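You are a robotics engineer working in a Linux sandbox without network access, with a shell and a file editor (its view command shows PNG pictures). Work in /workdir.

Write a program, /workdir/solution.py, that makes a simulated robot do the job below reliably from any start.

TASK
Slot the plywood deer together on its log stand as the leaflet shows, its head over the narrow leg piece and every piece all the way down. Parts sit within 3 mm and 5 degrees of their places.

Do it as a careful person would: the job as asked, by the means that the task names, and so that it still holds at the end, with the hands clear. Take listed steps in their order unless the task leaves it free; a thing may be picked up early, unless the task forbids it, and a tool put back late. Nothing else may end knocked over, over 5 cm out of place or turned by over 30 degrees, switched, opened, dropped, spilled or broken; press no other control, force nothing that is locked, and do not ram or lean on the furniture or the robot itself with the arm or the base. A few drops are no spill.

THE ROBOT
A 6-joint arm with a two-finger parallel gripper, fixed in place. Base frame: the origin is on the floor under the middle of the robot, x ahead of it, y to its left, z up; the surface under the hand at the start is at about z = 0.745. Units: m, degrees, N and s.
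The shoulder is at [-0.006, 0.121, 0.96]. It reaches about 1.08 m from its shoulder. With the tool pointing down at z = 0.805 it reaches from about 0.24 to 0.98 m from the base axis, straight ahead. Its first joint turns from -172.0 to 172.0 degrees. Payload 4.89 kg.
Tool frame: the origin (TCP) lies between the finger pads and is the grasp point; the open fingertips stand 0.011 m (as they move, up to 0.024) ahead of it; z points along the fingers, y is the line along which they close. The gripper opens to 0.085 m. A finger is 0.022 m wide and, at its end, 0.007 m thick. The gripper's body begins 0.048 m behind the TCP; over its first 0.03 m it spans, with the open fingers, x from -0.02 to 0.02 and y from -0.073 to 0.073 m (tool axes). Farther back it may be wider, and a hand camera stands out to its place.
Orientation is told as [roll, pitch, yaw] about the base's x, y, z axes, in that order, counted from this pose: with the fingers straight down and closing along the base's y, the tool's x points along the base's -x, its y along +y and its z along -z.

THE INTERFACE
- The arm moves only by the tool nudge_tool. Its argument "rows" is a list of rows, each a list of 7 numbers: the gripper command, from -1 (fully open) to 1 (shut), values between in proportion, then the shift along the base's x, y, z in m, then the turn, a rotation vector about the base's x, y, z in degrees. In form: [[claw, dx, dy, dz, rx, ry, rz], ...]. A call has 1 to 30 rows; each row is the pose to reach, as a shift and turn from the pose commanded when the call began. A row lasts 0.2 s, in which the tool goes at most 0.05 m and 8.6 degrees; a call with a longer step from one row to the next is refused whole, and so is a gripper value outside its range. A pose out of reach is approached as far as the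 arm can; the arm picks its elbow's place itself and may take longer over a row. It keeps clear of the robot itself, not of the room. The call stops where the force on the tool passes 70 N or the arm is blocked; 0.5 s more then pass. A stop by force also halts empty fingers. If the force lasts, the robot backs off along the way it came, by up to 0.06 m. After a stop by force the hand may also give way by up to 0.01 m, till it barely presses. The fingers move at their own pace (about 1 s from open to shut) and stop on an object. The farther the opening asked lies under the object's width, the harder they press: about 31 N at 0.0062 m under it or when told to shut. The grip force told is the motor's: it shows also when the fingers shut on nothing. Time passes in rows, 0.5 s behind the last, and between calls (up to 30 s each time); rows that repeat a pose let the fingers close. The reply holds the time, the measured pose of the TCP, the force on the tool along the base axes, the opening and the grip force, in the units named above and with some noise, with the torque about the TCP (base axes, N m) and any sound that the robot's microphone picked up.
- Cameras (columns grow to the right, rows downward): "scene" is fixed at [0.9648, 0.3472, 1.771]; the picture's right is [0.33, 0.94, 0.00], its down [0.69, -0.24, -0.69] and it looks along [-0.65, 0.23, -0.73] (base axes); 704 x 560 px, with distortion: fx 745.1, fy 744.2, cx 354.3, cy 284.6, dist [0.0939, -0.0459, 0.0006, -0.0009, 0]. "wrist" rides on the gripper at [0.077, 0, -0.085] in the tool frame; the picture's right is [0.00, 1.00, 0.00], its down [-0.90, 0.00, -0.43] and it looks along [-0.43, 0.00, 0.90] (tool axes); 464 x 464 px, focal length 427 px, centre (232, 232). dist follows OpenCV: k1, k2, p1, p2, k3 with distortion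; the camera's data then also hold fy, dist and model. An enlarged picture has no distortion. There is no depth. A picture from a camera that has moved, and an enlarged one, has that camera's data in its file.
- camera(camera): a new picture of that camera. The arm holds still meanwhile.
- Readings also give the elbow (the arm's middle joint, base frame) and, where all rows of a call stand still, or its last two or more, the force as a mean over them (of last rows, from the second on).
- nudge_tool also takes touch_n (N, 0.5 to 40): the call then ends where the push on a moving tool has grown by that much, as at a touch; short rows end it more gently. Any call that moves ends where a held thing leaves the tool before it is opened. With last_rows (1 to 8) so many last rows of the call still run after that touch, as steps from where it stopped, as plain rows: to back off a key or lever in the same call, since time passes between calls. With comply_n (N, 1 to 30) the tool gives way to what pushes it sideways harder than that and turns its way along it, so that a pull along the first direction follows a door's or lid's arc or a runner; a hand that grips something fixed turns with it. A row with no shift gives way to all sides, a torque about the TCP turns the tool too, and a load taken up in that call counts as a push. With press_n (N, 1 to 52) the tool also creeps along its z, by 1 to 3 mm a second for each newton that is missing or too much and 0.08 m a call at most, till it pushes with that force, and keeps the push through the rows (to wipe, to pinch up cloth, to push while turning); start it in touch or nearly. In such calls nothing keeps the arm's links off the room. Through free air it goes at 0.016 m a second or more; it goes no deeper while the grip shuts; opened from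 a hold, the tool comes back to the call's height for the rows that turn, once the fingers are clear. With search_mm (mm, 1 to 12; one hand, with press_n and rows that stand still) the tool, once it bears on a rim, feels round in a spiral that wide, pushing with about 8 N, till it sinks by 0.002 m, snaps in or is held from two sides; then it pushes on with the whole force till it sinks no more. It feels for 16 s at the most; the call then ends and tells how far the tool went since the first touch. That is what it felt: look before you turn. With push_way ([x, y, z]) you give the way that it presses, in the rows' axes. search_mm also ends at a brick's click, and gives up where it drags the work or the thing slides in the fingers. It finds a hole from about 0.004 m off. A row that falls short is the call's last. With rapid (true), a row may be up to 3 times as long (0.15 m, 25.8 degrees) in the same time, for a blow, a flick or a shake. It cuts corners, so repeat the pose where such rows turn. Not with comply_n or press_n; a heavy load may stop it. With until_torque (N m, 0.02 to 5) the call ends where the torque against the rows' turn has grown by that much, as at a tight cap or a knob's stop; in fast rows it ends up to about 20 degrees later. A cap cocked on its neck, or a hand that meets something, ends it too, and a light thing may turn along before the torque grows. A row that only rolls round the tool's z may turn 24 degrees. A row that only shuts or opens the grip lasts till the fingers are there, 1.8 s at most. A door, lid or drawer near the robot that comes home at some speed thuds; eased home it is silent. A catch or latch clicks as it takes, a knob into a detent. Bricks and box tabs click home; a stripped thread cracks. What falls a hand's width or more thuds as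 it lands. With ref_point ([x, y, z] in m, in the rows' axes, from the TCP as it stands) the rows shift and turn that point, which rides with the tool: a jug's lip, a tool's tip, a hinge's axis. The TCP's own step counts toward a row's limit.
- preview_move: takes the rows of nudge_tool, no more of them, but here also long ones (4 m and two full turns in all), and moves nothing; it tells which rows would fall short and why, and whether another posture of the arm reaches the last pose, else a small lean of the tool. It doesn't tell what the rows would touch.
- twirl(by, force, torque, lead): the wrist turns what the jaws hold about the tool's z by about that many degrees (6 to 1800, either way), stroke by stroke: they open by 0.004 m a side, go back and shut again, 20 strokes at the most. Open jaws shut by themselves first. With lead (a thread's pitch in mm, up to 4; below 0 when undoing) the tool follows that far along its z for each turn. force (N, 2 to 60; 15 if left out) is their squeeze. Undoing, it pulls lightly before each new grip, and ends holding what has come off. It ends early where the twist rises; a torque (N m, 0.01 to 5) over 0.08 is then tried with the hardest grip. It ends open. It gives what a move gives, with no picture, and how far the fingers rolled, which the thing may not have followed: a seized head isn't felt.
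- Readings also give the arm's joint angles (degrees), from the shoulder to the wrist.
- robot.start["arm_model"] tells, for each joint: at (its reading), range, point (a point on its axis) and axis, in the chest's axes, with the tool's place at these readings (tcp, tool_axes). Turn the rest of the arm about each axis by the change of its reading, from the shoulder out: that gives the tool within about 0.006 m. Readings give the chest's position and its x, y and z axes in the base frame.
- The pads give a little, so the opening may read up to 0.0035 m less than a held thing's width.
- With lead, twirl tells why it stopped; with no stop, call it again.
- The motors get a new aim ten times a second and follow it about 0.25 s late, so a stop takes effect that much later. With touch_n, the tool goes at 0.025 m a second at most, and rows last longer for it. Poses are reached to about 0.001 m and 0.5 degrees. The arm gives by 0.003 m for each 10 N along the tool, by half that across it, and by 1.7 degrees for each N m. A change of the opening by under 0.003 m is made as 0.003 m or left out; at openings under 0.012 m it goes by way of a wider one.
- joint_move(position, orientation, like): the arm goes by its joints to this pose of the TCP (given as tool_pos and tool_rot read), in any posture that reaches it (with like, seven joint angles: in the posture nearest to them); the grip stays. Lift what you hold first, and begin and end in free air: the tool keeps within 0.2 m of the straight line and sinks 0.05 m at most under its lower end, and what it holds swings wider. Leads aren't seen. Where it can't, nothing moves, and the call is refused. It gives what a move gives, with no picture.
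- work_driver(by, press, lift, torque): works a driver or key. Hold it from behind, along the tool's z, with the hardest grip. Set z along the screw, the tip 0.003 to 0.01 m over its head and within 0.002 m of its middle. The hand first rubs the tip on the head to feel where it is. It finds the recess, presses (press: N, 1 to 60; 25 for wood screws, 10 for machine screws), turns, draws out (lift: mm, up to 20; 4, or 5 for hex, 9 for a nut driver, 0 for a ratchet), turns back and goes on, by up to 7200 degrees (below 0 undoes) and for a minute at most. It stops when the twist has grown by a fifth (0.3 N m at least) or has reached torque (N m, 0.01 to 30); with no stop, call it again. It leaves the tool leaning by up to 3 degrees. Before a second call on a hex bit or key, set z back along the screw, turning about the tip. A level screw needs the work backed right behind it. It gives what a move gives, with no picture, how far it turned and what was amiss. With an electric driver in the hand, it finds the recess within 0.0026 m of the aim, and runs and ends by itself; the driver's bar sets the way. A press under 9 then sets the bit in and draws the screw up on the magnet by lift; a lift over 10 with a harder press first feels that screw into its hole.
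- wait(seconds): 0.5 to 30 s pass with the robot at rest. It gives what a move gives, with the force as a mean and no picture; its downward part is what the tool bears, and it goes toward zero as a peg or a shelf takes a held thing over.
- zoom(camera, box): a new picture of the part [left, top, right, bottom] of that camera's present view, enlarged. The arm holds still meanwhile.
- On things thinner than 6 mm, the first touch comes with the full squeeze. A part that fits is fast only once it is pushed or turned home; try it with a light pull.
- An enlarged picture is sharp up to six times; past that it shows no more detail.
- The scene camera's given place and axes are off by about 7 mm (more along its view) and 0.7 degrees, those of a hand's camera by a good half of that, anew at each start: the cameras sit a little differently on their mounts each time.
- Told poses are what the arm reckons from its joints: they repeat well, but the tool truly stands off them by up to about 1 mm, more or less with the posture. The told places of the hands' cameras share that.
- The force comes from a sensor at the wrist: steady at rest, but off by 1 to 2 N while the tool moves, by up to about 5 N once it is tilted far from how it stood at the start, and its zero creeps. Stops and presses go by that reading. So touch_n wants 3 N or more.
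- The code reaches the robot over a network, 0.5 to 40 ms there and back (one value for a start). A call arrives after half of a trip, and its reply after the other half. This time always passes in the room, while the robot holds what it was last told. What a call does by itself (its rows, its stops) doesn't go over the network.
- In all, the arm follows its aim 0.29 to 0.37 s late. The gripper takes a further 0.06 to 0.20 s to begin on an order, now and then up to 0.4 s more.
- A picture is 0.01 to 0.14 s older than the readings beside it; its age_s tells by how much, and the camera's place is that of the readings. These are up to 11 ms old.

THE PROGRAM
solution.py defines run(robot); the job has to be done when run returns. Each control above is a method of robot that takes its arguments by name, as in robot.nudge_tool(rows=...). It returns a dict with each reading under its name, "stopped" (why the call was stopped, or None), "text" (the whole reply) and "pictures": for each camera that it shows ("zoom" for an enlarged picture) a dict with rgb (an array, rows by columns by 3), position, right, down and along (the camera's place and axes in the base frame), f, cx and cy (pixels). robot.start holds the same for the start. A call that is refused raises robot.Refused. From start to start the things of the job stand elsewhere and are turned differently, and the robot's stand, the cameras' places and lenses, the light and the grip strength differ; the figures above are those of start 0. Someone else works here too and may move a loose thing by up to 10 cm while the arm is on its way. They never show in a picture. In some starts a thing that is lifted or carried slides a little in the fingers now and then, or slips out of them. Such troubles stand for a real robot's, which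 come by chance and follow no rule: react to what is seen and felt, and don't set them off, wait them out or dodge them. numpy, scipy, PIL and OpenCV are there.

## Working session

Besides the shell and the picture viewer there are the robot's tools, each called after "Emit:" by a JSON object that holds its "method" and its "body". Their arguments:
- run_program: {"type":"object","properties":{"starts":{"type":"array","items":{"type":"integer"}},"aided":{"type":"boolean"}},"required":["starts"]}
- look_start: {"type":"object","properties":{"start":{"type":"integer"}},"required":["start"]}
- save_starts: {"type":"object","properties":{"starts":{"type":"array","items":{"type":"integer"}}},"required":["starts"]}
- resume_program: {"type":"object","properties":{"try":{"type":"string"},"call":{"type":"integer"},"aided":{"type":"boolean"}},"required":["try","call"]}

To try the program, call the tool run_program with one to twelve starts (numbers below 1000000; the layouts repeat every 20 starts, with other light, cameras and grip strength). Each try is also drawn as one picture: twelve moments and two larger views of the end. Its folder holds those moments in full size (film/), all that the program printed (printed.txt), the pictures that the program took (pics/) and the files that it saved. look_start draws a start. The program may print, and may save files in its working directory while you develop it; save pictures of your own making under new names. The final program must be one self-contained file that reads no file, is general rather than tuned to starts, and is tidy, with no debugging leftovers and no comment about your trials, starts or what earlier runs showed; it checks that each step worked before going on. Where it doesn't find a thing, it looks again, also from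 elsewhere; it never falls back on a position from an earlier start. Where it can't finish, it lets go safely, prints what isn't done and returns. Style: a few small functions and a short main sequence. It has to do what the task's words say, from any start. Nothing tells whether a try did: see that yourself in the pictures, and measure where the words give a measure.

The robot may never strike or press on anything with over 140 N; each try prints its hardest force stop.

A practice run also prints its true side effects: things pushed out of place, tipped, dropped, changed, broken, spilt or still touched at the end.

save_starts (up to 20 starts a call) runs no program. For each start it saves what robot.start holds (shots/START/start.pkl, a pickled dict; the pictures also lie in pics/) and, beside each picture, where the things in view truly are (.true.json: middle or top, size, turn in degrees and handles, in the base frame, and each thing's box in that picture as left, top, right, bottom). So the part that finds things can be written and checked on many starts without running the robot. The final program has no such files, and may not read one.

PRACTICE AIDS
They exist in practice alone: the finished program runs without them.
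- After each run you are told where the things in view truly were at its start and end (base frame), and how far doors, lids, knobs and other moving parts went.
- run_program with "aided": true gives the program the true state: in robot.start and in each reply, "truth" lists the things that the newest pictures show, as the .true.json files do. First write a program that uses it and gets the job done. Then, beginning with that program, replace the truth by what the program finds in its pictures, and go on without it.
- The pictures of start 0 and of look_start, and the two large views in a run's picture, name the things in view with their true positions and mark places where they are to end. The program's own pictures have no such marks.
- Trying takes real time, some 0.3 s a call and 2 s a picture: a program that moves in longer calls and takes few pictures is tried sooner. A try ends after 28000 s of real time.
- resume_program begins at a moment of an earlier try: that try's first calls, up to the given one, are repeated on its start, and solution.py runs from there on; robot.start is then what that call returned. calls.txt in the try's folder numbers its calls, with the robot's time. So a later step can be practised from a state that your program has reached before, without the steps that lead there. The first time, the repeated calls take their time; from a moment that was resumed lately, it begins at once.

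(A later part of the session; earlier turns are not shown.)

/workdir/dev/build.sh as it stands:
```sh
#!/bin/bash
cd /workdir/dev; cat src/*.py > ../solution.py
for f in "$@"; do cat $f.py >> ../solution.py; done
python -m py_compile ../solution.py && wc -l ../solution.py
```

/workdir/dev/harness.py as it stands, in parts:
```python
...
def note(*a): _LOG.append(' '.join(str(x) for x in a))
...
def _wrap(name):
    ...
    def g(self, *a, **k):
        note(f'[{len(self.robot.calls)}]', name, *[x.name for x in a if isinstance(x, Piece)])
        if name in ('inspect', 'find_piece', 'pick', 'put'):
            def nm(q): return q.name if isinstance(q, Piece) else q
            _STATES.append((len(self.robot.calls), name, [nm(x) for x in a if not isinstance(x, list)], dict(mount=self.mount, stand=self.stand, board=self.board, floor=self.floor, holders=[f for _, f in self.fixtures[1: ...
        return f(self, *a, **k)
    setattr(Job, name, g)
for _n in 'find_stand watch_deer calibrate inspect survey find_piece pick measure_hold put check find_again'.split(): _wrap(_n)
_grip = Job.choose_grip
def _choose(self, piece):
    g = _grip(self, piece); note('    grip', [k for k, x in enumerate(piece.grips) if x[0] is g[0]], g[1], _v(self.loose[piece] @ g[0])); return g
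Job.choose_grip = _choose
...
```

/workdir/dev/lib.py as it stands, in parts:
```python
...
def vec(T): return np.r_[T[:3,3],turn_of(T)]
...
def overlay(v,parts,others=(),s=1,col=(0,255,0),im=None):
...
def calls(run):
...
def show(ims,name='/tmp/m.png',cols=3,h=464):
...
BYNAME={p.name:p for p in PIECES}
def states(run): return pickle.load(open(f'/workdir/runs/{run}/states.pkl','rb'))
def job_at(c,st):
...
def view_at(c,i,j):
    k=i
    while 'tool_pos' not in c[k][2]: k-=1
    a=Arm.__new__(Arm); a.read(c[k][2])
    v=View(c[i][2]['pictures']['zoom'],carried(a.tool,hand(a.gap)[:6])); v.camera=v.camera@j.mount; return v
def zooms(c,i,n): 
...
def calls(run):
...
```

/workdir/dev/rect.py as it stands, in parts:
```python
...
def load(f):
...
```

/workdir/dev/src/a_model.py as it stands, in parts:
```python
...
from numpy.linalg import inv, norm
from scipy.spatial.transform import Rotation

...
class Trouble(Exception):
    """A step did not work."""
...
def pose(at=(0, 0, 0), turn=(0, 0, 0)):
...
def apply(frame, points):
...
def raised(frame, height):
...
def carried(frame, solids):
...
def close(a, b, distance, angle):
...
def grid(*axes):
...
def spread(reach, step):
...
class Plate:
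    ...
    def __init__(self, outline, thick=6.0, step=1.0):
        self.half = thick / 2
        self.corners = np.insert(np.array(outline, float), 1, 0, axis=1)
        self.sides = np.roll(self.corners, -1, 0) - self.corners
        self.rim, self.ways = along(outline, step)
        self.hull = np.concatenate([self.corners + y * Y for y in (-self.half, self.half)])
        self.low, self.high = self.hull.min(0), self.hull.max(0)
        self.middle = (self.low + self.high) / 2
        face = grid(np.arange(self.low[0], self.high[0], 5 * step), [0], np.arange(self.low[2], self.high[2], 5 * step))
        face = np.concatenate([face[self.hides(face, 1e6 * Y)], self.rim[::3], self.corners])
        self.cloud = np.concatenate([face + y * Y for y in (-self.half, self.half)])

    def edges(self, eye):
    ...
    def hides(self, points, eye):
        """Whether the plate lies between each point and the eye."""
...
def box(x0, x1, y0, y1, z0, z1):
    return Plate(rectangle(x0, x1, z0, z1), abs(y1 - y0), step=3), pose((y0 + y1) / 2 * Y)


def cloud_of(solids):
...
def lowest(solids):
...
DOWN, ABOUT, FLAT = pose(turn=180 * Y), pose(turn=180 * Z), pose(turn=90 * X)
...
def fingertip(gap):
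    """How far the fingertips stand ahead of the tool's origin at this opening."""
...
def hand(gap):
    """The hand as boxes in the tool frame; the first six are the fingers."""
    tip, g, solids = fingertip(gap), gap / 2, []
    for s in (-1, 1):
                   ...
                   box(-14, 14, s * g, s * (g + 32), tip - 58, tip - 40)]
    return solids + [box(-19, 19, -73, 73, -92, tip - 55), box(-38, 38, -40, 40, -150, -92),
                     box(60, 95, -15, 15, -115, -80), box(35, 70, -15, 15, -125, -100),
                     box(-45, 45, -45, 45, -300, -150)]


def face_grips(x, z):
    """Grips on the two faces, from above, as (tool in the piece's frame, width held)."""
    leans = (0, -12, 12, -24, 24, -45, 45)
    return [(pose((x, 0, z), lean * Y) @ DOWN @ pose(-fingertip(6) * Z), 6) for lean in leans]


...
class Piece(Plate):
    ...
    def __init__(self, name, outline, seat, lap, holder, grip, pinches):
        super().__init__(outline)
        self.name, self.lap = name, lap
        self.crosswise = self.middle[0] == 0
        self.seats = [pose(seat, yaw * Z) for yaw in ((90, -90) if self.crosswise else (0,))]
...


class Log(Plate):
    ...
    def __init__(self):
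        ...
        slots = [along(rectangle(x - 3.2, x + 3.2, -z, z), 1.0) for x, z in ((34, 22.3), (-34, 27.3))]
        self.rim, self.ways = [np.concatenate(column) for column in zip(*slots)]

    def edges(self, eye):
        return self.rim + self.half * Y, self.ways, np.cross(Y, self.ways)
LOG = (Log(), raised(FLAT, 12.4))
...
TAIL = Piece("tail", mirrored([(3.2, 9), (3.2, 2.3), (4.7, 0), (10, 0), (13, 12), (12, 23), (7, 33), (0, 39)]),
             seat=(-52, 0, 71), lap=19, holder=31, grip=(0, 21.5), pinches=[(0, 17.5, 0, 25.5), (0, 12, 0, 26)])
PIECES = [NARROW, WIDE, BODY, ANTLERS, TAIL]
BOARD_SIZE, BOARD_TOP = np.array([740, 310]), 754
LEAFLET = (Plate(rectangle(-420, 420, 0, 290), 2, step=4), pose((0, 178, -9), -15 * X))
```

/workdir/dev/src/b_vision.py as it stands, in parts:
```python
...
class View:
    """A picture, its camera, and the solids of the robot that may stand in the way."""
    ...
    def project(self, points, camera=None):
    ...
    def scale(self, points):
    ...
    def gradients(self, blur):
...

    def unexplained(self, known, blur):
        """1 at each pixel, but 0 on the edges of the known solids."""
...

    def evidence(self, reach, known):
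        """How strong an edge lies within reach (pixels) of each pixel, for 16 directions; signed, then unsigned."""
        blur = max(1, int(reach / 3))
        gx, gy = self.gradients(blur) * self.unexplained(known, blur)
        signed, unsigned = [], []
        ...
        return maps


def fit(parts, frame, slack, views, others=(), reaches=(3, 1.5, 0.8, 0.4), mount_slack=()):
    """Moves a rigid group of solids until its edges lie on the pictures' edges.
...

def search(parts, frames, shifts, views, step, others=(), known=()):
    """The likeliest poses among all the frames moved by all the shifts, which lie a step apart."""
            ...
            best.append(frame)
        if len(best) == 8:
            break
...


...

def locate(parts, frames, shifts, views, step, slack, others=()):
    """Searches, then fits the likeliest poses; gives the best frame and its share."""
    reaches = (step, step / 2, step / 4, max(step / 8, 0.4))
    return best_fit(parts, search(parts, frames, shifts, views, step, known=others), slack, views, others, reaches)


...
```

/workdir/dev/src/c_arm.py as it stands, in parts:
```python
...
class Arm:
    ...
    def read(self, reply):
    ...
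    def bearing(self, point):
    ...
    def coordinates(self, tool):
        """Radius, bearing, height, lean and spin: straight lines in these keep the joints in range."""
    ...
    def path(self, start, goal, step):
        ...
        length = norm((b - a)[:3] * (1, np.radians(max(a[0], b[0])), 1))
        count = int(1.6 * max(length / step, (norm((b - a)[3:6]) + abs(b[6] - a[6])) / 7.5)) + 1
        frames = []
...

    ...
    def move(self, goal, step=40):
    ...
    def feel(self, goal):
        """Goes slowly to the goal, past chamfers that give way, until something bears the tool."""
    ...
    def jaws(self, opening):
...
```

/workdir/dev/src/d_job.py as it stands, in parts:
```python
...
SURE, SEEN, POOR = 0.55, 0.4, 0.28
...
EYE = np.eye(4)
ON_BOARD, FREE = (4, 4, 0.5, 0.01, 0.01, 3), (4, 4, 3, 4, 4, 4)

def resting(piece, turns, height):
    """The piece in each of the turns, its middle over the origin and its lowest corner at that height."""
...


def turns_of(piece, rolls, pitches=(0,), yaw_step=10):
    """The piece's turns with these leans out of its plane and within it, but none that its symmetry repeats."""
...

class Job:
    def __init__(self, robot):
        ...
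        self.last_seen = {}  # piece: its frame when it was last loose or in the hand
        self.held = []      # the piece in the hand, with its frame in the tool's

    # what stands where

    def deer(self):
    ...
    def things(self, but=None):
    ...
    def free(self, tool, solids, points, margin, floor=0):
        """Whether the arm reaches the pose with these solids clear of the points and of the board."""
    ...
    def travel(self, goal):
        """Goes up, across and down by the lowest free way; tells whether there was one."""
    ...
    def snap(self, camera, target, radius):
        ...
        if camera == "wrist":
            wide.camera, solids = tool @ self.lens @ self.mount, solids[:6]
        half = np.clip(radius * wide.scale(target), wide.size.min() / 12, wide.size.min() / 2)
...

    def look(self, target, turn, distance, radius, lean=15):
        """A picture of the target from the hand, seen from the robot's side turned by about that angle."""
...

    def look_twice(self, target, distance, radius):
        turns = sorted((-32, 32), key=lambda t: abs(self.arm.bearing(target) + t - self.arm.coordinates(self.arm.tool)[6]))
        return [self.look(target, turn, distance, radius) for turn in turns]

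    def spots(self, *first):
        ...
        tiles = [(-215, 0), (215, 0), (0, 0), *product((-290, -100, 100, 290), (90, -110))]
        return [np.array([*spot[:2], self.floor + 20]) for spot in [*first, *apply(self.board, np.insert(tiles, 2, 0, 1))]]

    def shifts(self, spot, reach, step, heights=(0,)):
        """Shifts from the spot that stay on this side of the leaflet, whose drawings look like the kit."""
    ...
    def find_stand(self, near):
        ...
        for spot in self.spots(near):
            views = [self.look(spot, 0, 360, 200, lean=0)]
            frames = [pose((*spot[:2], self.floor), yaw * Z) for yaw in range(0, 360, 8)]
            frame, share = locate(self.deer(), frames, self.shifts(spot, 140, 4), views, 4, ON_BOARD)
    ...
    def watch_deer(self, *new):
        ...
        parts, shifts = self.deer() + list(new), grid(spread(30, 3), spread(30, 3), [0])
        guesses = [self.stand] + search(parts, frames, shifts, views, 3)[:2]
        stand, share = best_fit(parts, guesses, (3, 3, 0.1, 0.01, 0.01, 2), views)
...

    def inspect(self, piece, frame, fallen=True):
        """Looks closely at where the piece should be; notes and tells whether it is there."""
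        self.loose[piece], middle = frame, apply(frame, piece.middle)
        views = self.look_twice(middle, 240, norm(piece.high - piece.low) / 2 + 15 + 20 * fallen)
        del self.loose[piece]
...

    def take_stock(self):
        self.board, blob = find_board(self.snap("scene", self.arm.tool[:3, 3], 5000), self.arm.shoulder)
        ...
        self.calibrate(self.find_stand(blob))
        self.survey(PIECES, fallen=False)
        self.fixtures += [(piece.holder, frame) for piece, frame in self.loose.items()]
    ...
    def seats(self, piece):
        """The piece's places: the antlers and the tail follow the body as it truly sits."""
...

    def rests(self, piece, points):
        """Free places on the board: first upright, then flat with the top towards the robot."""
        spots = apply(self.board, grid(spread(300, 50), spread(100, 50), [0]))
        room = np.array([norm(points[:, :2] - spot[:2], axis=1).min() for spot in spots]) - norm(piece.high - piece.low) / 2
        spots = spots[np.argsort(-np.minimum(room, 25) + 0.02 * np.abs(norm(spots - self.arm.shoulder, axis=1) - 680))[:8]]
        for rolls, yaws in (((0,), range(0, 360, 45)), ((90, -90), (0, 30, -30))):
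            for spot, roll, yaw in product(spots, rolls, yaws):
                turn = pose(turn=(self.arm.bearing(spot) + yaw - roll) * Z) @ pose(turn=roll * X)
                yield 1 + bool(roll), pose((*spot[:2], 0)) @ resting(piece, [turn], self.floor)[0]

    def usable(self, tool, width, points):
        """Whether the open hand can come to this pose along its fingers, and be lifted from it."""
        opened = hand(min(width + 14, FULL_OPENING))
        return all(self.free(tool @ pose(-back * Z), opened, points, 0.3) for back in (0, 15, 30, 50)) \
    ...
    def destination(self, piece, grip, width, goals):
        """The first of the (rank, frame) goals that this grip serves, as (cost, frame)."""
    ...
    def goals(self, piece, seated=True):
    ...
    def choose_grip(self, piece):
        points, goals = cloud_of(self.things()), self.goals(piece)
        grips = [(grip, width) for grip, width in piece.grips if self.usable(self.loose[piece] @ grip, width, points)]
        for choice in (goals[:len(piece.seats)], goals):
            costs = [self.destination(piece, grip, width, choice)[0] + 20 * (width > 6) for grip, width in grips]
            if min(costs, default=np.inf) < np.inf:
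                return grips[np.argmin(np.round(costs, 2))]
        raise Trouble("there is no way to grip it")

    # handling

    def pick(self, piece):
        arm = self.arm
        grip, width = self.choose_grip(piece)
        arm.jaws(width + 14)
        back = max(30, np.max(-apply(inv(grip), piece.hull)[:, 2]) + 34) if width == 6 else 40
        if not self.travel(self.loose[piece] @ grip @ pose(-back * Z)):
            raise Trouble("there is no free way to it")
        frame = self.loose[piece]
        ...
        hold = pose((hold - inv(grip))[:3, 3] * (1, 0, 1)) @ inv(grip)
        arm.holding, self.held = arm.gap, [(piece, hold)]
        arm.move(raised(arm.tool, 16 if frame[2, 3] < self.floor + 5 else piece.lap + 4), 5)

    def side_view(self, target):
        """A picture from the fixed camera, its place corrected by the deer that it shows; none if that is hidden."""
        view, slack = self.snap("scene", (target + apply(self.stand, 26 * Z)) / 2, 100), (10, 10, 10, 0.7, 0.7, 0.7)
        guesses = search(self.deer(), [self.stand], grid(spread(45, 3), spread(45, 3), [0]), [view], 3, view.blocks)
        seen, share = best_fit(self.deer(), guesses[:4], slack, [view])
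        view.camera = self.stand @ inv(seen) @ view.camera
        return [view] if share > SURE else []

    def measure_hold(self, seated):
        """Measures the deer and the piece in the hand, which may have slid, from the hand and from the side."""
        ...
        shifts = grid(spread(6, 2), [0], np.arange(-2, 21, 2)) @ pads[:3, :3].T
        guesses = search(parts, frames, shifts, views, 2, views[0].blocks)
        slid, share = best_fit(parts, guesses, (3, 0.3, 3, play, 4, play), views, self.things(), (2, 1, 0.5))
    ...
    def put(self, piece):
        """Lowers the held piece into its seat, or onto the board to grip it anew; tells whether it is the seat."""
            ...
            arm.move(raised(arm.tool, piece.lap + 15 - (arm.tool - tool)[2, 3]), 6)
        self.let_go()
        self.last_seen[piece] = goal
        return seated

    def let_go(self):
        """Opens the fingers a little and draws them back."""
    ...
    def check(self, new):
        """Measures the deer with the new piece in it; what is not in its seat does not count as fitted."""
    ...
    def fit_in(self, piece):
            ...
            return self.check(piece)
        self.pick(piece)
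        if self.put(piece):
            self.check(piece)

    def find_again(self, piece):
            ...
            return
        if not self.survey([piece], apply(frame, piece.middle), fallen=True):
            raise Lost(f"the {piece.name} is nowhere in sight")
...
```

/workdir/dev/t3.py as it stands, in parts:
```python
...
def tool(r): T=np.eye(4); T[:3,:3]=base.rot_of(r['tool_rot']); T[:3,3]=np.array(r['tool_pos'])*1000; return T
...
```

```bash
cd /workdir/dev && cat > /tmp/a.py <<'E'
exec(open('/workdir/dev/lib.py').read())
ims=[]
for s in (4,14,8):
    r=pickle.load(open(f'/workdir/shots/{s}/start.pkl','rb')); a=Arm.__new__(Arm); a.read(r)
    v=View(r['pictures']['scene']); px=v.project(apply(a.tool,np.array([[0,0,-70.]])))[0]; h=int(130*v.scale(a.tool[:3,3]))
    for parts in ([],carried(a.tool,hand(85))):
        im=overlay(v,parts,s=3); x,y=(px*3).astype(int); im=np.pad(im,((400,400),(400,400),(0,0))); ims.append(im[400+y-3*h:400+y+3*h,400+x-3*h:400+x+3*h])
show(ims[::2]+ims[1::2],cols=3,h=420)
E
python /tmp/a.py
```

```text
(no output)
```

View /tmp/m.png

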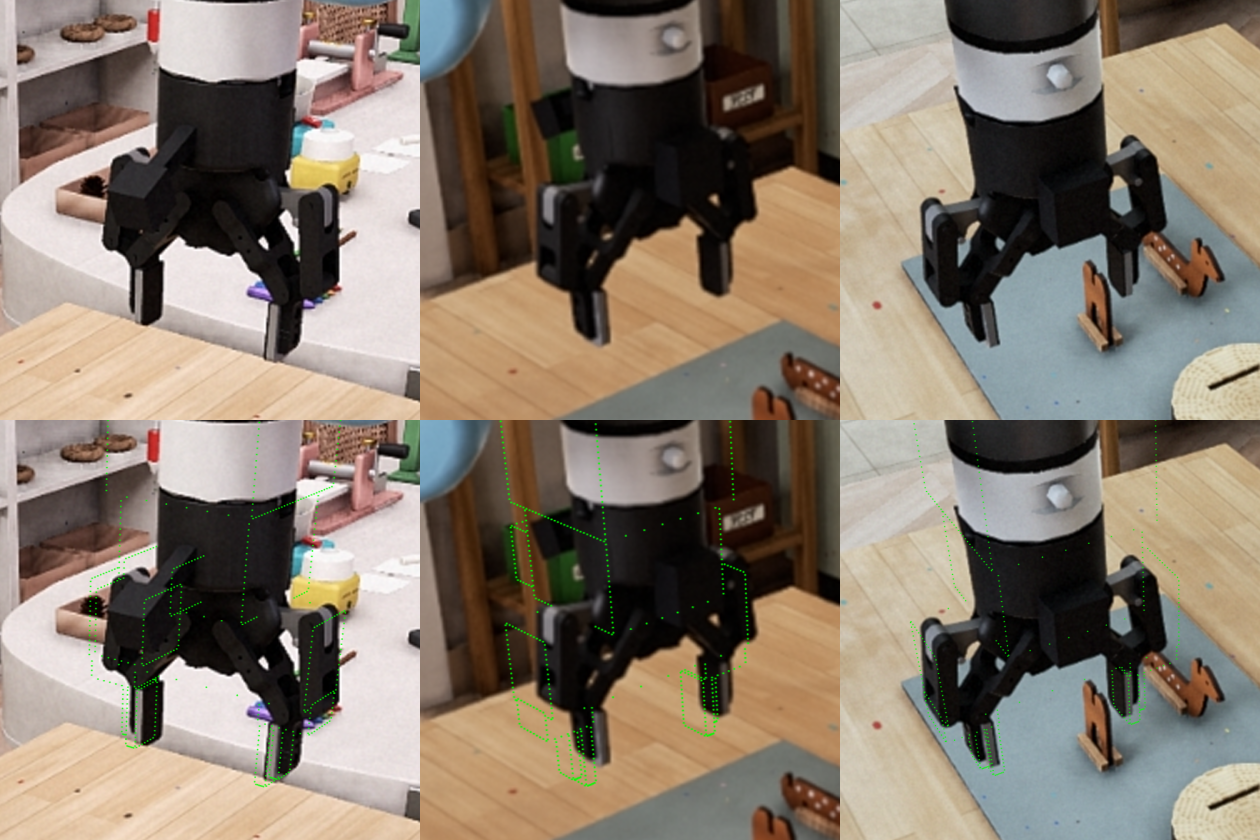

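```bash
cd /workdir && python - <<'E'
p='dev/src/a_model.py'; s=open(p).read()
s=s.replace('''        self.half = thick / 2
''','''        self.half, self.step = thick / 2, step
''')
s=s.replace('''        face = np.concatenate([face[self.hides(face, 1e6 * Y)], self.rim[::3], self.corners])
        self.cloud = np.concatenate([face + y * Y for y in (-self.half, self.half)])
''','''        face, ring = face[self.hides(face, 1e6 * Y)], np.concatenate([self.rim[::3], self.corners])
        layers = np.linspace(-self.half, self.half, int(thick / 7) + 2)
        self.cloud = np.concatenate([face + self.half * Y, face - self.half * Y, *(ring + y * Y for y in layers)])
        self.marks = self.cloud  # points on all that may look dark
''')
s=s.replace('''abs(y1 - y0), step=3)''','''abs(y1 - y0))''')
s=s.replace('''    return solids + [box(-19, 19, -73, 73, -92, tip - 55), box(-38, 38, -40, 40, -150, -92),
                     box(60, 95, -15, 15, -115, -80), box(35, 70, -15, 15, -125, -100),
                     box(-45, 45, -45, 45, -300, -150)]''','''    return solids + [box(-19, 19, -73, 73, -92, tip - 55), box(-38, 38, -40, 40, -150, -92),
                     box(60, 95, -15, 15, -115, -80), box(35, 70, -15, 15, -125, -100),
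                     box(-56, 0, -20, 20, -115, -72), box(-50, 45, -45, 45, -300, -150)]''')
s=s.replace('''(0, -12, 12, -24, 24, -45, 45)''','''(0, -12, 12, -24, 24, -45, 45, -70, 70, -100, 100, -130, 130, -160, 160)''')
s=s.replace('''        self.rim, self.ways = [np.concatenate(column) for column in zip(*slots)]
''','''        self.rim, self.ways = [np.concatenate(column) for column in zip(*slots)]
        self.marks = np.concatenate([self.cloud[norm(self.cloud[:, ::2], axis=1) > 69], self.rim + self.half * Y])
''')
open(p,'w').write(s)

p='dev/src/b_vision.py'; s=open(p).read()
a=s.index('    def unexplained('); b=s.index('    def evidence(')
s=s[:a]+'''    def unexplained(self, known):
        """1 at each pixel, but 0 on and round the known solids."""
        mask = np.ones(self.rgb.shape[:2], np.float32)
        for plate, frame in known:
            points = apply(frame, plate.marks)
            pixels, radii = np.clip(self.project(points), -999, 9999), 3.5 * plate.step * self.scale(points)
            for pixel, radius in zip(np.rint(pixels).astype(int).tolist(), np.rint(radii).astype(int).tolist()):
                cv2.circle(mask, pixel, radius, 0, -1)
        return mask

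    def strays(self, known, points, radius):
        """How much that is burnt or brown, and none of the known solids, is seen round each point."""
        blue = self.rgb[..., 2]
        dark = (blue < 0.45 * np.percentile(blue, 60)) * self.unexplained(known + self.blocks)
        mass = cv2.GaussianBlur(dark, (0, 0), radius * np.median(self.scale(points)), borderType=cv2.BORDER_CONSTANT)
        return map_coordinates(mass, self.project(points).T[::-1], order=1)

'''+s[b:]
s=s.replace('''self.gradients(blur) * self.unexplained(known, blur)''','''self.gradients(blur) * self.unexplained(known)[..., None]''')
s=s.replace('''        blur = max(1, int(reach / 3))
        gx, gy = self.gradients(blur) *''','''        gx, gy = self.gradients(max(1, int(reach / 3))) *''')
open(p,'w').write(s)
p='dev/src/a_model.py'; s=open(p).read()
s=s.replace('from scipy.spatial.transform','from scipy.ndimage import map_coordinates\nfrom scipy.spatial.transform')
open(p,'w').write(s)
E
cd dev; sed -i 's/hand(a.gap)\[:6\]/hand(a.gap)[:7]/' lib.py; cat > /tmp/a.py <<'E'
exec(open('/workdir/dev/lib.py').read())
cases=pickle.load(open('/tmp/cases.pkl','rb')); ims=[]; cache={}; T=[]
for n,(s,i) in enumerate(cases):
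    run=f'023_start{s}'
    if run not in cache: cache={run:calls(run)}
    c=cache[run]; st=[x for x in states(run) if x[0]==i and x[1]=='find_piece'][0]; j=job_at(c,st); vs=[view_at(c,k,j) for k in zooms(c,i,-2)]
    piece,spot=BYNAME[st[2][0]],st[2][1]; t=time.time()
    size=norm(piece.high-piece.low)
    pts=spot+j.shifts(spot,170,5,np.arange(-20,110,5)); m=np.array([v.strays(j.things(),pts,size/4) for v in vs]); sc=np.sqrt(m[0]*m[1]); k=sc.argmax()
    print(n,s,piece.name[:6],pts[k].round(),m[:,k].round(3),round(time.time()-t,1))
    v=vs[0]; im=overlay(v,[]); blue=v.rgb[...,2]; un=v.unexplained(j.things()+v.blocks); im[un==0]=im[un==0]//2+np.uint8([90,0,0]); im[(blue<0.45*np.percentile(blue,60))&(un>0)]=(0,0,255)
    cv2.circle(im,v.project(pts[k]).astype(int).tolist(),6,(0,255,0),2); cv2.putText(im,str(n),(5,30),0,1,(0,0,255),2); ims.append(im)
    for v in vs: v.blocks=[(None,f) for _,f in v.blocks]
    T.append((s,i,piece.name,pts[k]))
pickle.dump(T,open('/tmp/T.pkl','wb'))
show(ims,cols=6,h=300)
E
python /tmp/a.py
```

```text
0 40 narrow [ 87. 695. 789.] [0.37 0.25] 0.1
1 40 narrow [ 86. 694. 794.] [0.33 0.31] 0.1
2 40 antler [425. 712. 754.] [0.13 0.16] 0.1
3 40 antler [147. 571. 799.] [0.1 0.3] 0.1
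4 41 antler [495. 681. 784.] [0.11 0.11] 0.1
5 43 wide l [454. 795. 774.] [0.23 0.03] 0.1
6 44 narrow [ 38. 572. 755.] [0.3  0.11] 0.1
7 45 wide l [401. 702. 759.] [0.36 0.36] 0.1
8 45 body [124. 790. 769.] [0.06 0.11] 0.1
9 48 narrow [133. 617. 804.] [0.31 0.33] 0.1
10 48 body [314. 620. 794.] [0.2  0.08] 0.1
11 48 body [ 24. 604. 754.] [0.05 0.16] 0.1
12 48 tail [283. 659. 784.] [0.06 0.1 ] 0.0
13 49 wide l [513. 652. 789.] [0.31 0.44] 0.1
14 55 wide l [474. 820. 804.] [0.2  0.26] 0.1
15 55 antler [422. 770. 759.] [0.06 0.05] 0.1
16 56 tail [473. 605. 769.] [0.16 0.11] 0.0
```

View /tmp/m.png

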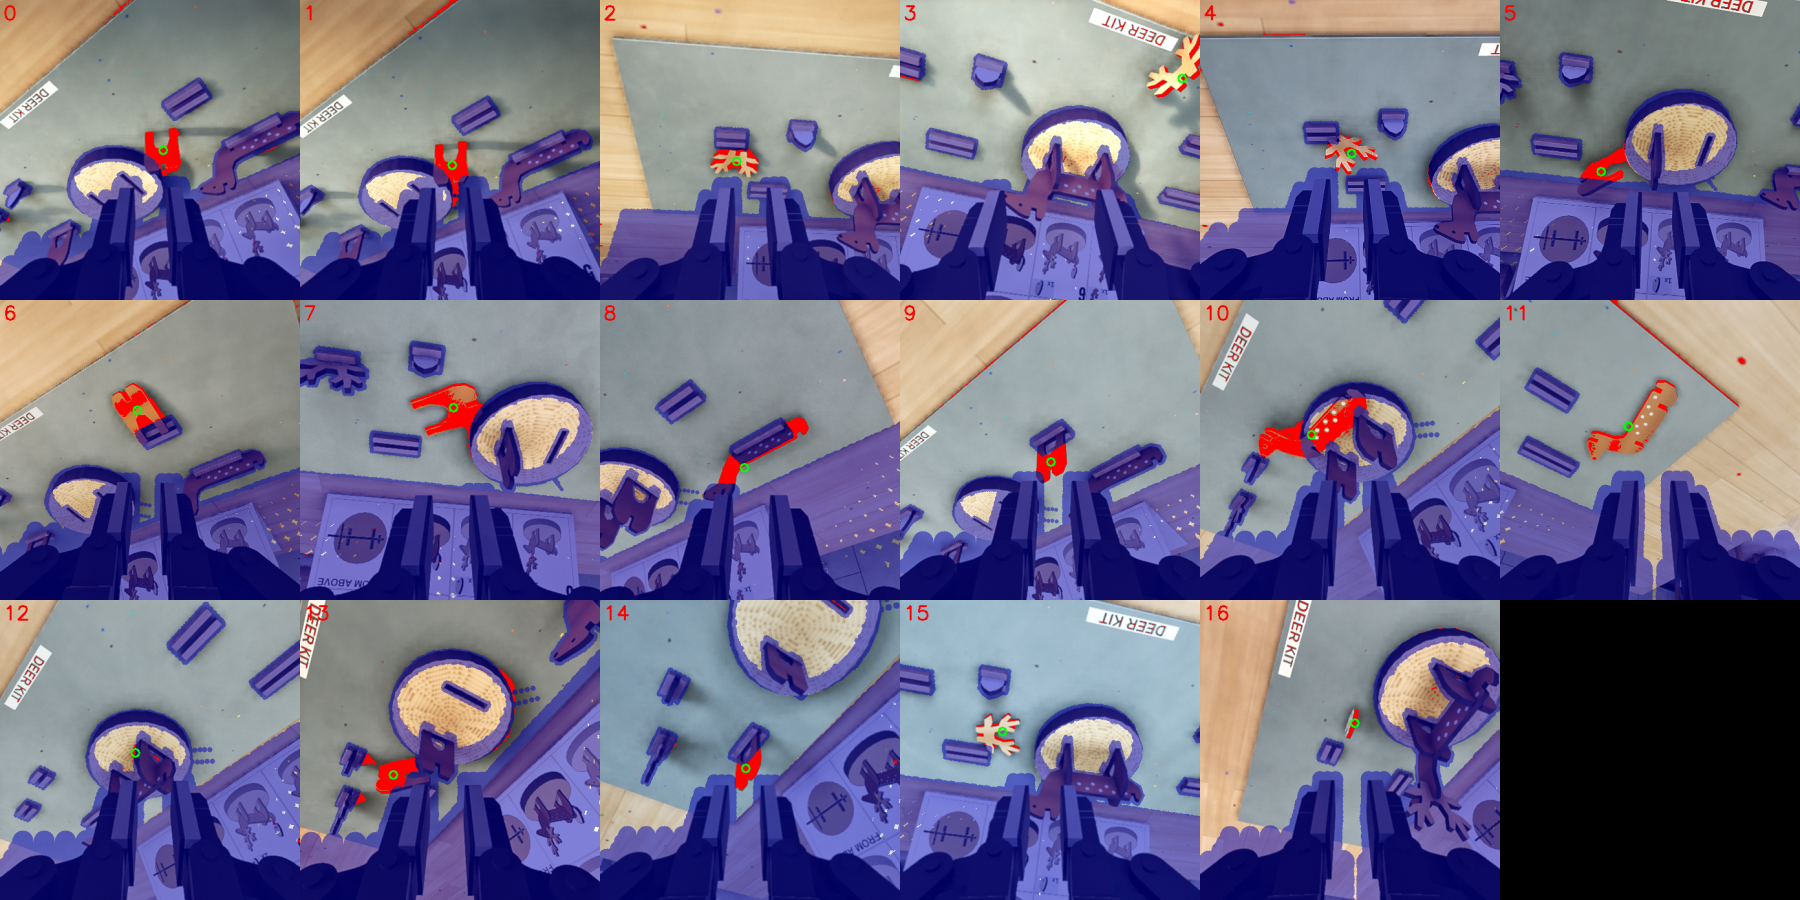

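```bash
cd /workdir && python - <<'E'
p='dev/src/a_model.py'; s=open(p).read()
s=s.replace('''        face = grid(np.arange(self.low[0], self.high[0], 5 * step), [0], np.arange(self.low[2], self.high[2], 5 * step))
''','''        across, _, up = [np.arange(a + 1.23, b, 5 * step) for a, b in zip(self.low, self.high)]
        face = grid(across, [0], up)
''')
open(p,'w').write(s)
E
cd dev; cat > /tmp/a.py <<'E'
exec(open('/workdir/dev/lib.py').read())
print(norm(LOG[0].cloud[:,::2],axis=1).max(),[len(p.cloud) for p in PIECES+[LOG[0],LEAFLET[0]]])
T=pickle.load(open('/tmp/T.pkl','rb')); ims=[]; cache={}
for n,(s,i,name,at) in enumerate(T):
    if n%2!=int(sys.argv[1]) or n in (1,9): continue
    run=f'023_start{s}'
    if run not in cache: cache={run:calls(run)}
    c=cache[run]; st=[x for x in states(run) if x[0]==i and x[1]=='find_piece'][0]; j=job_at(c,st); vs=[view_at(c,k,j) for k in zooms(c,i,-2)]
    piece=BYNAME[name]; t=time.time(); size=norm(piece.high-piece.low); step=size/25+2
    turns=turns_of(piece,range(0,90,15),range(0,360,15),15)
    frames=[pose(at)@turn@pose(-piece.middle) for turn in turns]
    g=search([(piece,EYE)],frames,grid(*[spread(5*step+.1,step)]*3),vs,step,known=j.things()); t1=time.time()-t
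    r=[fit([(piece,EYE)],x,FREE,vs,j.things(),(step,step/2,step/4,step/8)) for x in g]
    k=int(np.argmax([x[1] for x in r])); f=r[k][0]
    print(n,name[:6],'rank',k,np.round([x[1] for x in r],2),apply(f,piece.middle).round(),'up',f[:3,2].round(2),round(t1),round(time.time()-t-t1),flush=True)
E
export OMP_NUM_THREADS=1; (python /tmp/a.py 0 > /tmp/o0 2>&1 & python /tmp/a.py 1 > /tmp/o1 2>&1; wait); cat /tmp/o0 /tmp/o1 | sort -n
```

```text
0 narrow rank 0 [0.68 0.68 0.27 0.18 0.19 0.09 0.19 0.19] [ 86. 690. 793.] up [-0. -0.  1.] 18 1
2 antler rank 0 [0.51 0.15 0.18 0.16 0.15 0.51 0.12 0.13] [428. 707. 761.] up [ 0.1   0.98 -0.16] 16 1
3 antler rank 2 [0.15 0.16 0.19 0.17 0.18 0.11 0.14 0.11] [180. 546. 790.] up [ 0.74  0.01 -0.67] 16 0
4 antler rank 4 [0.76 0.51 0.24 0.22 0.76 0.75 0.2  0.17] [499. 678. 784.] up [-0.67  0.13  0.73] 16 1
5 wide l rank 1 [0.28 0.34 0.   0.   0.33 0.11 0.11 0.18] [453. 773. 800.] up [0.78 0.62 0.09] 18 0
6 narrow rank 4 [0.34 0.66 0.13 0.22 0.66 0.66 0.27 0.13] [ 36. 573. 764.] up [ 0.02 -0.99 -0.15] 16 0
7 wide l rank 1 [0.79 0.79 0.79 0.79 0.21 0.21 0.34 0.34] [407. 708. 756.] up [-0.87 -0.49  0.  ] 18 0
8 body rank 1 [0.37 0.84 0.23 0.36 0.3  0.28 0.39 0.64] [ 97. 770. 790.] up [0. 0. 1.] 37 1
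10 body rank 4 [0.21 0.31 0.2  0.33 0.34 0.29 0.24 0.3 ] [297. 630. 756.] up [ 0.99 -0.14 -0.08] 37 0
11 body rank 0 [0.8  0.8  0.12 0.31 0.24 0.13 0.43 0.14] [ 29. 601. 757.] up [0.98 0.19 0.  ] 36 1
12 tail rank 5 [0.19 0.13 0.18 0.21 0.15 0.24 0.   0.09] [289. 662. 772.] up [-0.87 -0.49  0.06] 15 0
13 wide l rank 2 [0.88 0.88 0.88 0.87 0.23 0.22 0.24 0.19] [512. 666. 782.] up [ 0.69 -0.72  0.04] 18 0
14 wide l rank 0 [0.78 0.12 0.1  0.12 0.36 0.06 0.   0.08] [471. 820. 793.] up [-0. -0.  1.] 17 0
15 antler rank 2 [0.52 0.52 0.53 0.25 0.52 0.51 0.17 0.14] [428. 779. 756.] up [-0.99 -0.12 -0.01] 15 1
16 tail rank 2 [0.65 0.62 0.67 0.43 0.67 0.35 0.38 0.56] [474. 602. 765.] up [-0.99 -0.09 -0.1 ] 16 0
100.08389380914393 [466, 516, 852, 522, 170, 2156, 1646]
100.08389380914393 [466, 516, 852, 522, 170, 2156, 1646]
```

```bash
cd /workdir && python - <<'E'
p='dev/src/a_model.py'; s=open(p).read()
s=s.replace('''        across, _, up = [np.arange(a + 1.23, b, 5 * step) for a, b in zip(self.low, self.high)]
''','''        across, _, up = [np.arange(a, b, 5 * step) for a, b in zip(self.low + (1.3, 0, 1.9), self.high)]
''')
s=s.replace('''        self.name, self.lap = name, lap
''','''        self.name, self.lap, self.size = name, lap, norm(self.high - self.low)
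''')
open(p,'w').write(s)

p='dev/src/b_vision.py'; s=open(p).read()
s=s.replace('def search(parts, frames, shifts, views, step, others=(), known=()):','def search(parts, frames, shifts, views, step, count=8, others=(), known=()):')
s=s.replace('if len(best) == 8:','if len(best) == count:').replace('[:2000]','[:250 * count]')
s=s.replace('''def locate(parts, frames, shifts, views, step, slack, others=()):''','''def locate(parts, frames, shifts, views, step, slack, others=(), count=8):''')
s=s.replace('search(parts, frames, shifts, views, step, known=others)','search(parts, frames, shifts, views, step, count, known=others)')
open(p,'w').write(s)

p='dev/src/c_arm.py'; s=open(p).read()
s=s.replace('''        count = int(1.6 * max(length / step, (norm((b - a)[3:6]) + abs(b[6] - a[6])) / 7.5)) + 1''',
'''        angle = norm((b - a)[3:6]) + abs(b[6] - a[6])
        count = int(1.6 * max(length / step, angle / min(step / 2, 7.5))) + 1''')
open(p,'w').write(s)

p='dev/src/d_job.py'; s=open(p).read()
a=s.index('def resting('); b=s.index('class Job:')
s=s[:a]+'''def resting(piece, turn, spot):
    """The piece turned like that, its middle over the spot and its lowest corner level with it."""
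    frame = pose(spot) @ turn @ pose(-piece.middle)
    return raised(frame, spot[2] - lowest([(piece, frame)]))


def all_turns(piece):
    """Every way in which the piece can be turned, to about 15 degrees."""
    for roll in range(0 if piece.crosswise else -90, 91, 15):
        yaws = np.linspace(0, 360, int(24 * np.cos(np.radians(roll))) + 1, endpoint=False)
        for yaw, pitch in product(yaws, range(0, 360, 15)):
            yield pose(turn=yaw * Z) @ pose(turn=roll * X) @ pose(turn=pitch * Y)


'''+s[b:]
s=s.replace('''        self.held = []      # the piece in the hand, with its frame in the tool's
''','''        self.held = []      # the piece in the hand, with its frame in the tool's
        self.missed = []    # tool poses at which a grip failed
''')
s=s.replace('solids[:6]','solids[:7]')
s=s.replace('''    def look_twice(self, target, distance, radius):
        turns = sorted((-32, 32), key=lambda t: abs(self.arm.bearing(target) + t - self.arm.coordinates(self.arm.tool)[6]))
        return [self.look(target, turn, distance, radius) for turn in turns]
''','''    def look_round(self, target, distance, radius, turns=(-32, 32), lean=15):
        """A picture from each of the turns, beginning at the end that is nearer to how the hand stands."""
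        spin = self.arm.coordinates(self.arm.tool)[6] - self.arm.bearing(target)
        order = 1 if abs(turns[0] - spin) < abs(turns[-1] - spin) else -1
        return [self.look(target, turn, distance, radius, lean) for turn in turns[::order]][::order]
''')
s=s.replace('look_twice(','look_round(')
s=s.replace("return [np.array([*spot[:2], self.floor + 20])","return [np.array([*spot[:2], self.floor])")
s=s.replace("frames = [pose((*spot[:2], self.floor), yaw * Z)","frames = [pose(spot, yaw * Z)")
s=s.replace("views = [self.look(spot, 0, 360, 200, lean=0)]","views = [self.look(spot + 20 * Z, 0, 360, 200, lean=0)]")
s=s.replace("search(parts, frames, shifts, views, 3)[:2]","search(parts, frames, shifts, views, 3, count=2)")
s=s.replace("[view], 3, view.blocks)","[view], 3, 4, view.blocks)").replace("guesses[:4]","guesses")
s=s.replace("views, 2, views[0].blocks)","views, 2, others=views[0].blocks)")
a=s.index('    def inspect('); b=s.index('    def take_stock(')
s=s[:a]+'''    def note(self, piece, frame, views):
        """Measures the piece near that frame; notes and tells whether the pictures bear it out."""
        others = self.things() + [(piece.holder, frame)] * (piece not in self.last_seen)
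        frame, share = fit([(piece, EYE)], frame, FREE, views, others, (6, 3, 1.5, 0.8, 0.4))
        if share > SURE:
            self.loose[piece] = frame
        return share > SURE

    def inspect(self, piece, frame):
        return self.note(piece, frame, self.look_round(apply(frame, piece.middle), 240, piece.size / 2 + 15))

    def find_upright(self, piece, spot, views):
        frames = [resting(piece, pose(turn=yaw * Z), spot) for yaw in range(0, 180 if piece.crosswise else 360, 10)]
        frame, share = locate([(piece, EYE)], frames, self.shifts(spot, 150, 5), views, 5, FREE, self.things())
        return share > SEEN and self.inspect(piece, frame)

    def find_fallen(self, piece, spot):
        """Finds what is out of place near the spot, looks at that closely, and tries the piece on it in every way."""
        turns, points = np.array([-75, 0, 75]), spot + self.shifts(spot, 170, 5, np.arange(-5, 140, 5))
        views = self.look_round(spot + 20 * Z, 380, 220, turns, lean=0)
        strays = np.array([view.strays(self.things(), points, piece.size / 4) for view in views])
        best = np.sort(strays, 0)[1:].prod(0).argmax()
        if np.median(strays[:, best]) < 0.02:
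            return False
        turns = np.delete(turns, strays[:, best].argmin())
        views, step = self.look_round(points[best], 260, piece.size / 2 + 30, turns, lean=0), piece.size / 25 + 2
        frames = [pose(points[best]) @ turn @ pose(-piece.middle) for turn in all_turns(piece)]
        shifts = step * grid(*[spread(5, 1)] * 3)
        frame, _ = locate([(piece, EYE)], frames, shifts, views, step, FREE, self.things(), count=30)
        return self.note(piece, frame, views)

    def survey(self):
        """Looks over the board until it has seen all the pieces standing."""
        missing = PIECES
        for spot in self.spots():
            views = self.look_round(spot + 20 * Z, 380, 220)
            missing = [piece for piece in missing if not self.find_upright(piece, spot, views)]
            if not missing:
                return

'''+s[b:]
s=s.replace("self.survey(PIECES, fallen=False)","self.survey()")
s=s.replace('''        if not self.survey([piece], apply(frame, piece.middle), fallen=True):''','''        if not any(self.find_fallen(piece, spot) for spot in self.spots(apply(frame, piece.middle))):''')
s=s.replace("norm(piece.high - piece.low)","piece.size")
a=s.index('    def rests('); b=s.index('    def usable(')
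s=s[:a]+'''    def rests(self, piece, points):
        """Free places on the board, ranked: upright, on a side edge, or flat with the top towards the robot."""
        spots = apply(self.board, grid(spread(300, 50), spread(100, 50), [0]))
        room = np.array([norm(points[:, :2] - spot[:2], axis=1).min() for spot in spots]) - piece.size / 2
        spots = spots[np.argsort(-np.minimum(room, 25) + 0.02 * np.abs(norm(spots - self.arm.shoulder, axis=1) - 680))[:8]]
        upright = [pose(turn=yaw * Z) for yaw in range(0, 360, 45)]
        sideways = [turn @ pose(turn=pitch * Y) for turn in upright for pitch in (90, -90) if piece.crosswise]
        flat = [pose(turn=(yaw - roll) * Z) @ pose(turn=roll * X) for roll in (90, -90) for yaw in (0, 30, -30)]
        for rank, turns in enumerate((upright, sideways, flat), 1):
            for spot, turn in product(spots, turns):
                yield rank, resting(piece, pose(turn=self.arm.bearing(spot) * Z) @ turn, (*spot[:2], self.floor))

'''+s[b:]
s=s.replace('''        grips = [(grip, width) for grip, width in piece.grips if self.usable(self.loose[piece] @ grip, width, points)]
''','''        grips = [(grip, width) for grip, width in piece.grips if self.usable(self.loose[piece] @ grip, width, points)
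                 and not any(close(self.loose[piece] @ grip, tool, 4, 8) for tool in self.missed)]
''')
s=s.replace('''        if not self.travel(self.loose[piece] @ grip @ pose(-back * Z)):
''','''        self.missed.append(self.loose[piece] @ grip)
        if not self.travel(self.loose[piece] @ grip @ pose(-back * Z)):
''')
s=s.replace('''        arm.holding, self.held = arm.gap, [(piece, hold)]
        arm.move(raised(arm.tool, 16 if frame[2, 3] < self.floor + 5 else piece.lap + 4), 5)
''','''        arm.holding, self.held = arm.gap, [(piece, hold)]
        self.missed.pop()

    def push_home(self):
        """Straightens a piece that is askew in its slots and pushes it down: wedged, it would lift the deer."""
        (piece, hold), arm = self.held[0], self.arm
        for seat in self.seats(piece):
            if close(arm.tool @ hold, seat, piece.lap - 2, 30):
                arm.feel(raised(seat @ inv(hold), -1))
                return close(arm.tool @ hold, seat, 3, 3)
        return False
''')
s=s.replace('''        arm = self.arm
        for attempt, nudge in''','''        arm = self.arm
        arm.move(raised(arm.tool, 16 if lowest(carried(arm.tool, self.held)) < self.floor + 5 else piece.lap + 4), 5)
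        for attempt, nudge in''')
s=s.replace('''        self.let_go()
        self.last_seen[piece] = goal
        return seated
''','''        return seated
''')
s=s.replace('''        if self.put(piece):
            self.check(piece)
''','''        seated = self.push_home() or self.put(piece)
        self.let_go()
        if seated:
            self.check(piece)
''')
open(p,'w').write(s)
p='dev/harness.py'; s=open(p).read()
s=s.replace("survey find_piece pick","survey find_fallen push_home pick").replace("('inspect', 'find_piece', 'pick', 'put')","('inspect', 'find_fallen', 'pick', 'put')")
open(p,'w').write(s)
E
grep -n "last_seen" dev/src/d_job.py; cd dev; ./build.sh harness drops
cat > /tmp/a.py <<'E'
exec(open('/workdir/dev/lib.py').read())
print(norm(LOG[0].cloud[:,::2],axis=1).max(), len(list(all_turns(TAIL))))
T=pickle.load(open('/tmp/T.pkl','rb')); ims=[]; cache={}; R=[]
for n,(s,i,name,at) in enumerate(T):
    if n%2!=int(sys.argv[1]) or n in (0,1,8,9,14): continue
    run=f'023_start{s}'
    if run not in cache: cache={run:calls(run)}
    c=cache[run]; st=[x for x in states(run) if x[0]==i and x[1]=='find_piece'][0]; j=job_at(c,st); vs=[view_at(c,k,j) for k in zooms(c,i,-2)]
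    piece=BYNAME[name]; t=time.time(); step=piece.size/25+2
    frames=[pose(at)@turn@pose(-piece.middle) for turn in all_turns(piece)]
    f,sh=locate([(piece,EYE)],frames,step*grid(*[spread(5,1)]*3),vs,step,FREE,j.things(),count=30); t1=time.time()
    j.loose[piece]=f
    try:
        g,w=j.choose_grip(piece); cost,goal=j.destination(piece,g,w,j.goals(piece)); res=(w,(f@g)[:3,2].round(2),round(cost))
    except Trouble as e: res=e
    print(n,name[:6],round(sh,2),apply(f,piece.middle).round(),'up',f[:3,2].round(2),res,round(t1-t),round(time.time()-t1),flush=True)
E
export OMP_NUM_THREADS=1; (python /tmp/a.py 0 > /tmp/o0 2>&1 & python /tmp/a.py 1 > /tmp/o1 2>&1; wait); cat /tmp/o0 /tmp/o1 | sort -n
```

```text
33:        self.last_seen = {}  # piece: its frame when it was last loose or in the hand
149:        others = self.things() + [(piece.holder, frame)] * (piece not in self.last_seen)
194:        self.last_seen = {piece: self.loose.get(piece, raised(self.board, 50)) for piece in PIECES}
364:            self.last_seen[piece] = arm.tool @ hold
381:        own = inv(self.stand) @ self.last_seen[new]
389:            self.fitted[piece], self.last_seen[piece] = inv(self.stand) @ frame, frame
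396:        frame = self.last_seen[piece] = self.loose[piece]
408:        frame = self.last_seen[piece]
425:            if self.last_seen:
1053 ../solution.py
2 antler 0.52 [428. 707. 761.] up [ 0.1   0.98 -0.16] (72, array([-0.01, -0.16, -0.99]), 290) 16 0
3 antler 0.64 [149. 568. 784.] up [ 0.01 -0.01 -1.  ] there is no way to grip it 15 0
4 antler 0.76 [499. 678. 784.] up [-0.67  0.13  0.73] (6, array([ 0.51, -0.1 , -0.86]), -10) 15 0
5 wide l 0.79 [454. 791. 783.] up [0.75 0.66 0.03] (6, array([ 0.15,  0.14, -0.98]), 190) 15 0
6 narrow 0.66 [ 36. 573. 763.] up [ 0.02 -0.99 -0.15] (44, array([-0.01,  0.15, -0.99]), 290) 14 0
7 wide l 0.81 [407. 708. 756.] up [-0.87 -0.49  0.  ] (54, array([-0.,  0., -1.]), 290) 15 0
10 body 0.79 [315. 612. 783.] up [-0.04 -1.   -0.  ] (51, array([-0.03,  0.82, -0.57]), 92) 28 0
11 body 0.8 [ 29. 601. 757.] up [0.98 0.19 0.  ] (51, array([-0.79, -0.22, -0.57]), 92) 28 1
12 tail 0.32 [290. 664. 776.] up [ 0.64  0.57 -0.51] there is no way to grip it 12 0
13 wide l 0.89 [512. 666. 782.] up [ 0.69 -0.72  0.04] (6, array([-0.47,  0.49, -0.73]), -7) 14 0
15 antler 0.53 [428. 779. 756.] up [-0.99 -0.12 -0.01] there is no way to grip it 14 0
16 tail 0.68 [474. 602. 765.] up [-0.99 -0.09 -0.1 ] (6, array([-0.56, -0.06, -0.83]), 192) 13 0
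72.0 2592
72.0 2592
```

```bash
cd /workdir && python - <<'E'
p='dev/src/d_job.py'; s=open(p).read()
s=s.replace('''        raise Trouble("there is no way to grip it")
''','''        return None, None

    def ways_out(self, piece):
        """Shifts along the board that take the piece away from the things beside it, the best first."""
        own, points = cloud_of([(piece, self.loose[piece])]), cloud_of(self.things(piece))
        beside = KDTree(points[points[:, 2] > own[:, 2].min() + 1])
        ways = [apply(pose(turn=angle * Z), 70 * X) for angle in range(0, 360, 20)]
        ways = [way for way in ways if np.all(np.abs(apply(inv(self.board), own + way)[:, :2]) < BOARD_SIZE / 2 + 10)]
        return sorted(ways, key=lambda way: -np.prod([min(beside.query(own + k * way)[0].min(), 30) for k in (0.15, 0.3, 0.6, 1)]))

    def choose_drag(self, piece):
        """A pose in which the shut fingers rest on the piece, and a shift that they can make from there."""
        own, points = cloud_of([(piece, self.loose[piece])]), cloud_of(self.things(piece))
        spots = own[np.argsort(norm(own - own.mean(0), axis=1))[:len(own) // 2:8]]
        for way, spot, yaw, aside in product(self.ways_out(piece)[:4], spots, range(-90, 90, 30), (0, 7, -7)):
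            top = own[norm((own - spot)[:, :2], axis=1) < 12, 2].max() + fingertip(0)
            tool = pose((*spot[:2], top), (self.arm.bearing(spot) + yaw) * Z) @ pose(aside * X) @ DOWN
            if all(self.free(pose(shift) @ tool, hand(0), points, 1.5) for shift in (0 * Z, 30 * Z, *np.linspace(0, way, 6))):
                return tool, way
        raise Trouble("there is no way to grip it")
''')
s=s.replace('''    def pick(self, piece):
        arm = self.arm
        grip, width = self.choose_grip(piece)
''','''    def drag(self, piece):
        """Draws a piece that is hemmed in out into the open, under the fingertips."""
        arm, (tool, way) = self.arm, self.choose_drag(piece)
        arm.jaws(0)
        if not self.travel(raised(tool, 25)):
            raise Trouble("there is no free way to it")
        del self.loose[piece]
        arm.feel(raised(tool, -8))
        arm.move(pose(way - Z) @ arm.tool, 6)
        arm.move(raised(arm.tool, 40), 15)

    def pick(self, piece, grip, width):
        arm = self.arm
''')
s=s.replace('''        self.pick(piece)
        seated =''','''        grip, width = self.choose_grip(piece)
        if grip is None:
            return self.drag(piece)
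        self.pick(piece, grip, width)
        seated =''')
open(p,'w').write(s)
p='dev/src/a_model.py'; s=open(p).read()
s=s.replace('from scipy.spatial.transform','from scipy.spatial import KDTree\nfrom scipy.spatial.transform')
open(p,'w').write(s)
p='dev/harness.py'; s=open(p).read()
s=s.replace("push_home pick","push_home drag pick").replace("'pick', 'put')","'pick', 'put', 'drag')")
s=s.replace("g = _grip(self, piece); note(","g = _grip(self, piece); g[0] is not None and note(")
s=s.replace("if not isinstance(x, list)]","if not isinstance(x, list)][:2]")
open(p,'w').write(s)
E
cd dev; cat > /tmp/a.py <<'E'
exec(open('/workdir/dev/lib.py').read())
T=pickle.load(open('/tmp/T.pkl','rb'))
for n,f in ((3,None),(15,pose((457.2,782.4,757.5),(72.7,-64.2,-64.1))),(12,pose((275,662,780),(0,0,-105)))):
    s,i,name,at=T[n]; run=f'023_start{s}'; c=calls(run); st=[x for x in states(run) if x[0]==i and x[1]=='find_piece'][0]; j=job_at(c,st); piece=BYNAME[name]
    if f is None: f=resting(piece,pose(turn=-106*Z)@pose(turn=180*Y),np.array([148,568,j.floor]))
    j.loose[piece]=f; pts=cloud_of(j.things()); t=time.time()
    ok=[(k,(f@g)[:3,2].round(2)) for k,(g,w) in enumerate(piece.grips) if j.usable(f@g,w,pts)]
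    print(n,ok,j.choose_grip(piece)[1])
    try: tool,way=j.choose_drag(piece); print('  drag',vec(tool),way,round(time.time()-t))
    except Trouble as e: print(e,round(time.time()-t))
E
python /tmp/a.py
```

```text
3 [(27, array([ 0.09,  0.33, -0.94])), (29, array([-0.09, -0.33, -0.94]))] None
  drag [151.02 567.65 838.47  14.29 179.43  -0.  ] [70.  0.  0.] 0
15 [] None
  drag [439.14 782.94 784.5  -53.22 171.95   0.  ] [ 53.62 -45.     0.  ] 0
12 [] None
there is no way to grip it 1
```

```bash
cd /workdir && python - <<'E'
p='dev/src/d_job.py'; s=open(p).read()
s=s.replace("range(-90, 90, 30), (0, 7, -7))","range(-90, 90, 15), (0, 9, -9))")
a=s.index('        upright = [pose(turn=yaw'); b=s.index('            for spot, turn in product(spots, turns):')
s=s[:a]+'''        standing = [[pose(turn=yaw * Z) @ pose(turn=pitch * Y) for yaw in (90, -90, 45, -45, 135, -135, 0, 180) for pitch in pitches]
                    for pitches in ([0], [90, -90] * piece.crosswise, [180] * piece.crosswise)]
        flat = [pose(turn=(yaw - roll) * Z) @ pose(turn=roll * X) for roll in (90, -90) for yaw in (0, 30, -30)]
        for rank, turns in enumerate([*standing, flat], 1):
'''+s[b:]
s=s.replace("ranked: upright, on a side edge, or flat with the top towards the robot.","ranked: upright, on a side edge, upside down, flat with the top to the robot.")
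open(p,'w').write(s)
E
cd dev; python /tmp/a.py; ./build.sh harness drops
```

```text
1086 ../solution.pyTraceback (most recent call last):
  File "/tmp/a.py", line 8, in <module>
    print(n,ok,j.choose_grip(piece)[1])
               ~~~~~~~~~~~~~^^^^^^^
  File "<string>", line 770, in choose_grip
  File "<string>", line 767, in goals
  File "<string>", line 742, in rests
TypeError: can't multiply sequence by non-int of type 'numpy.bool'
```

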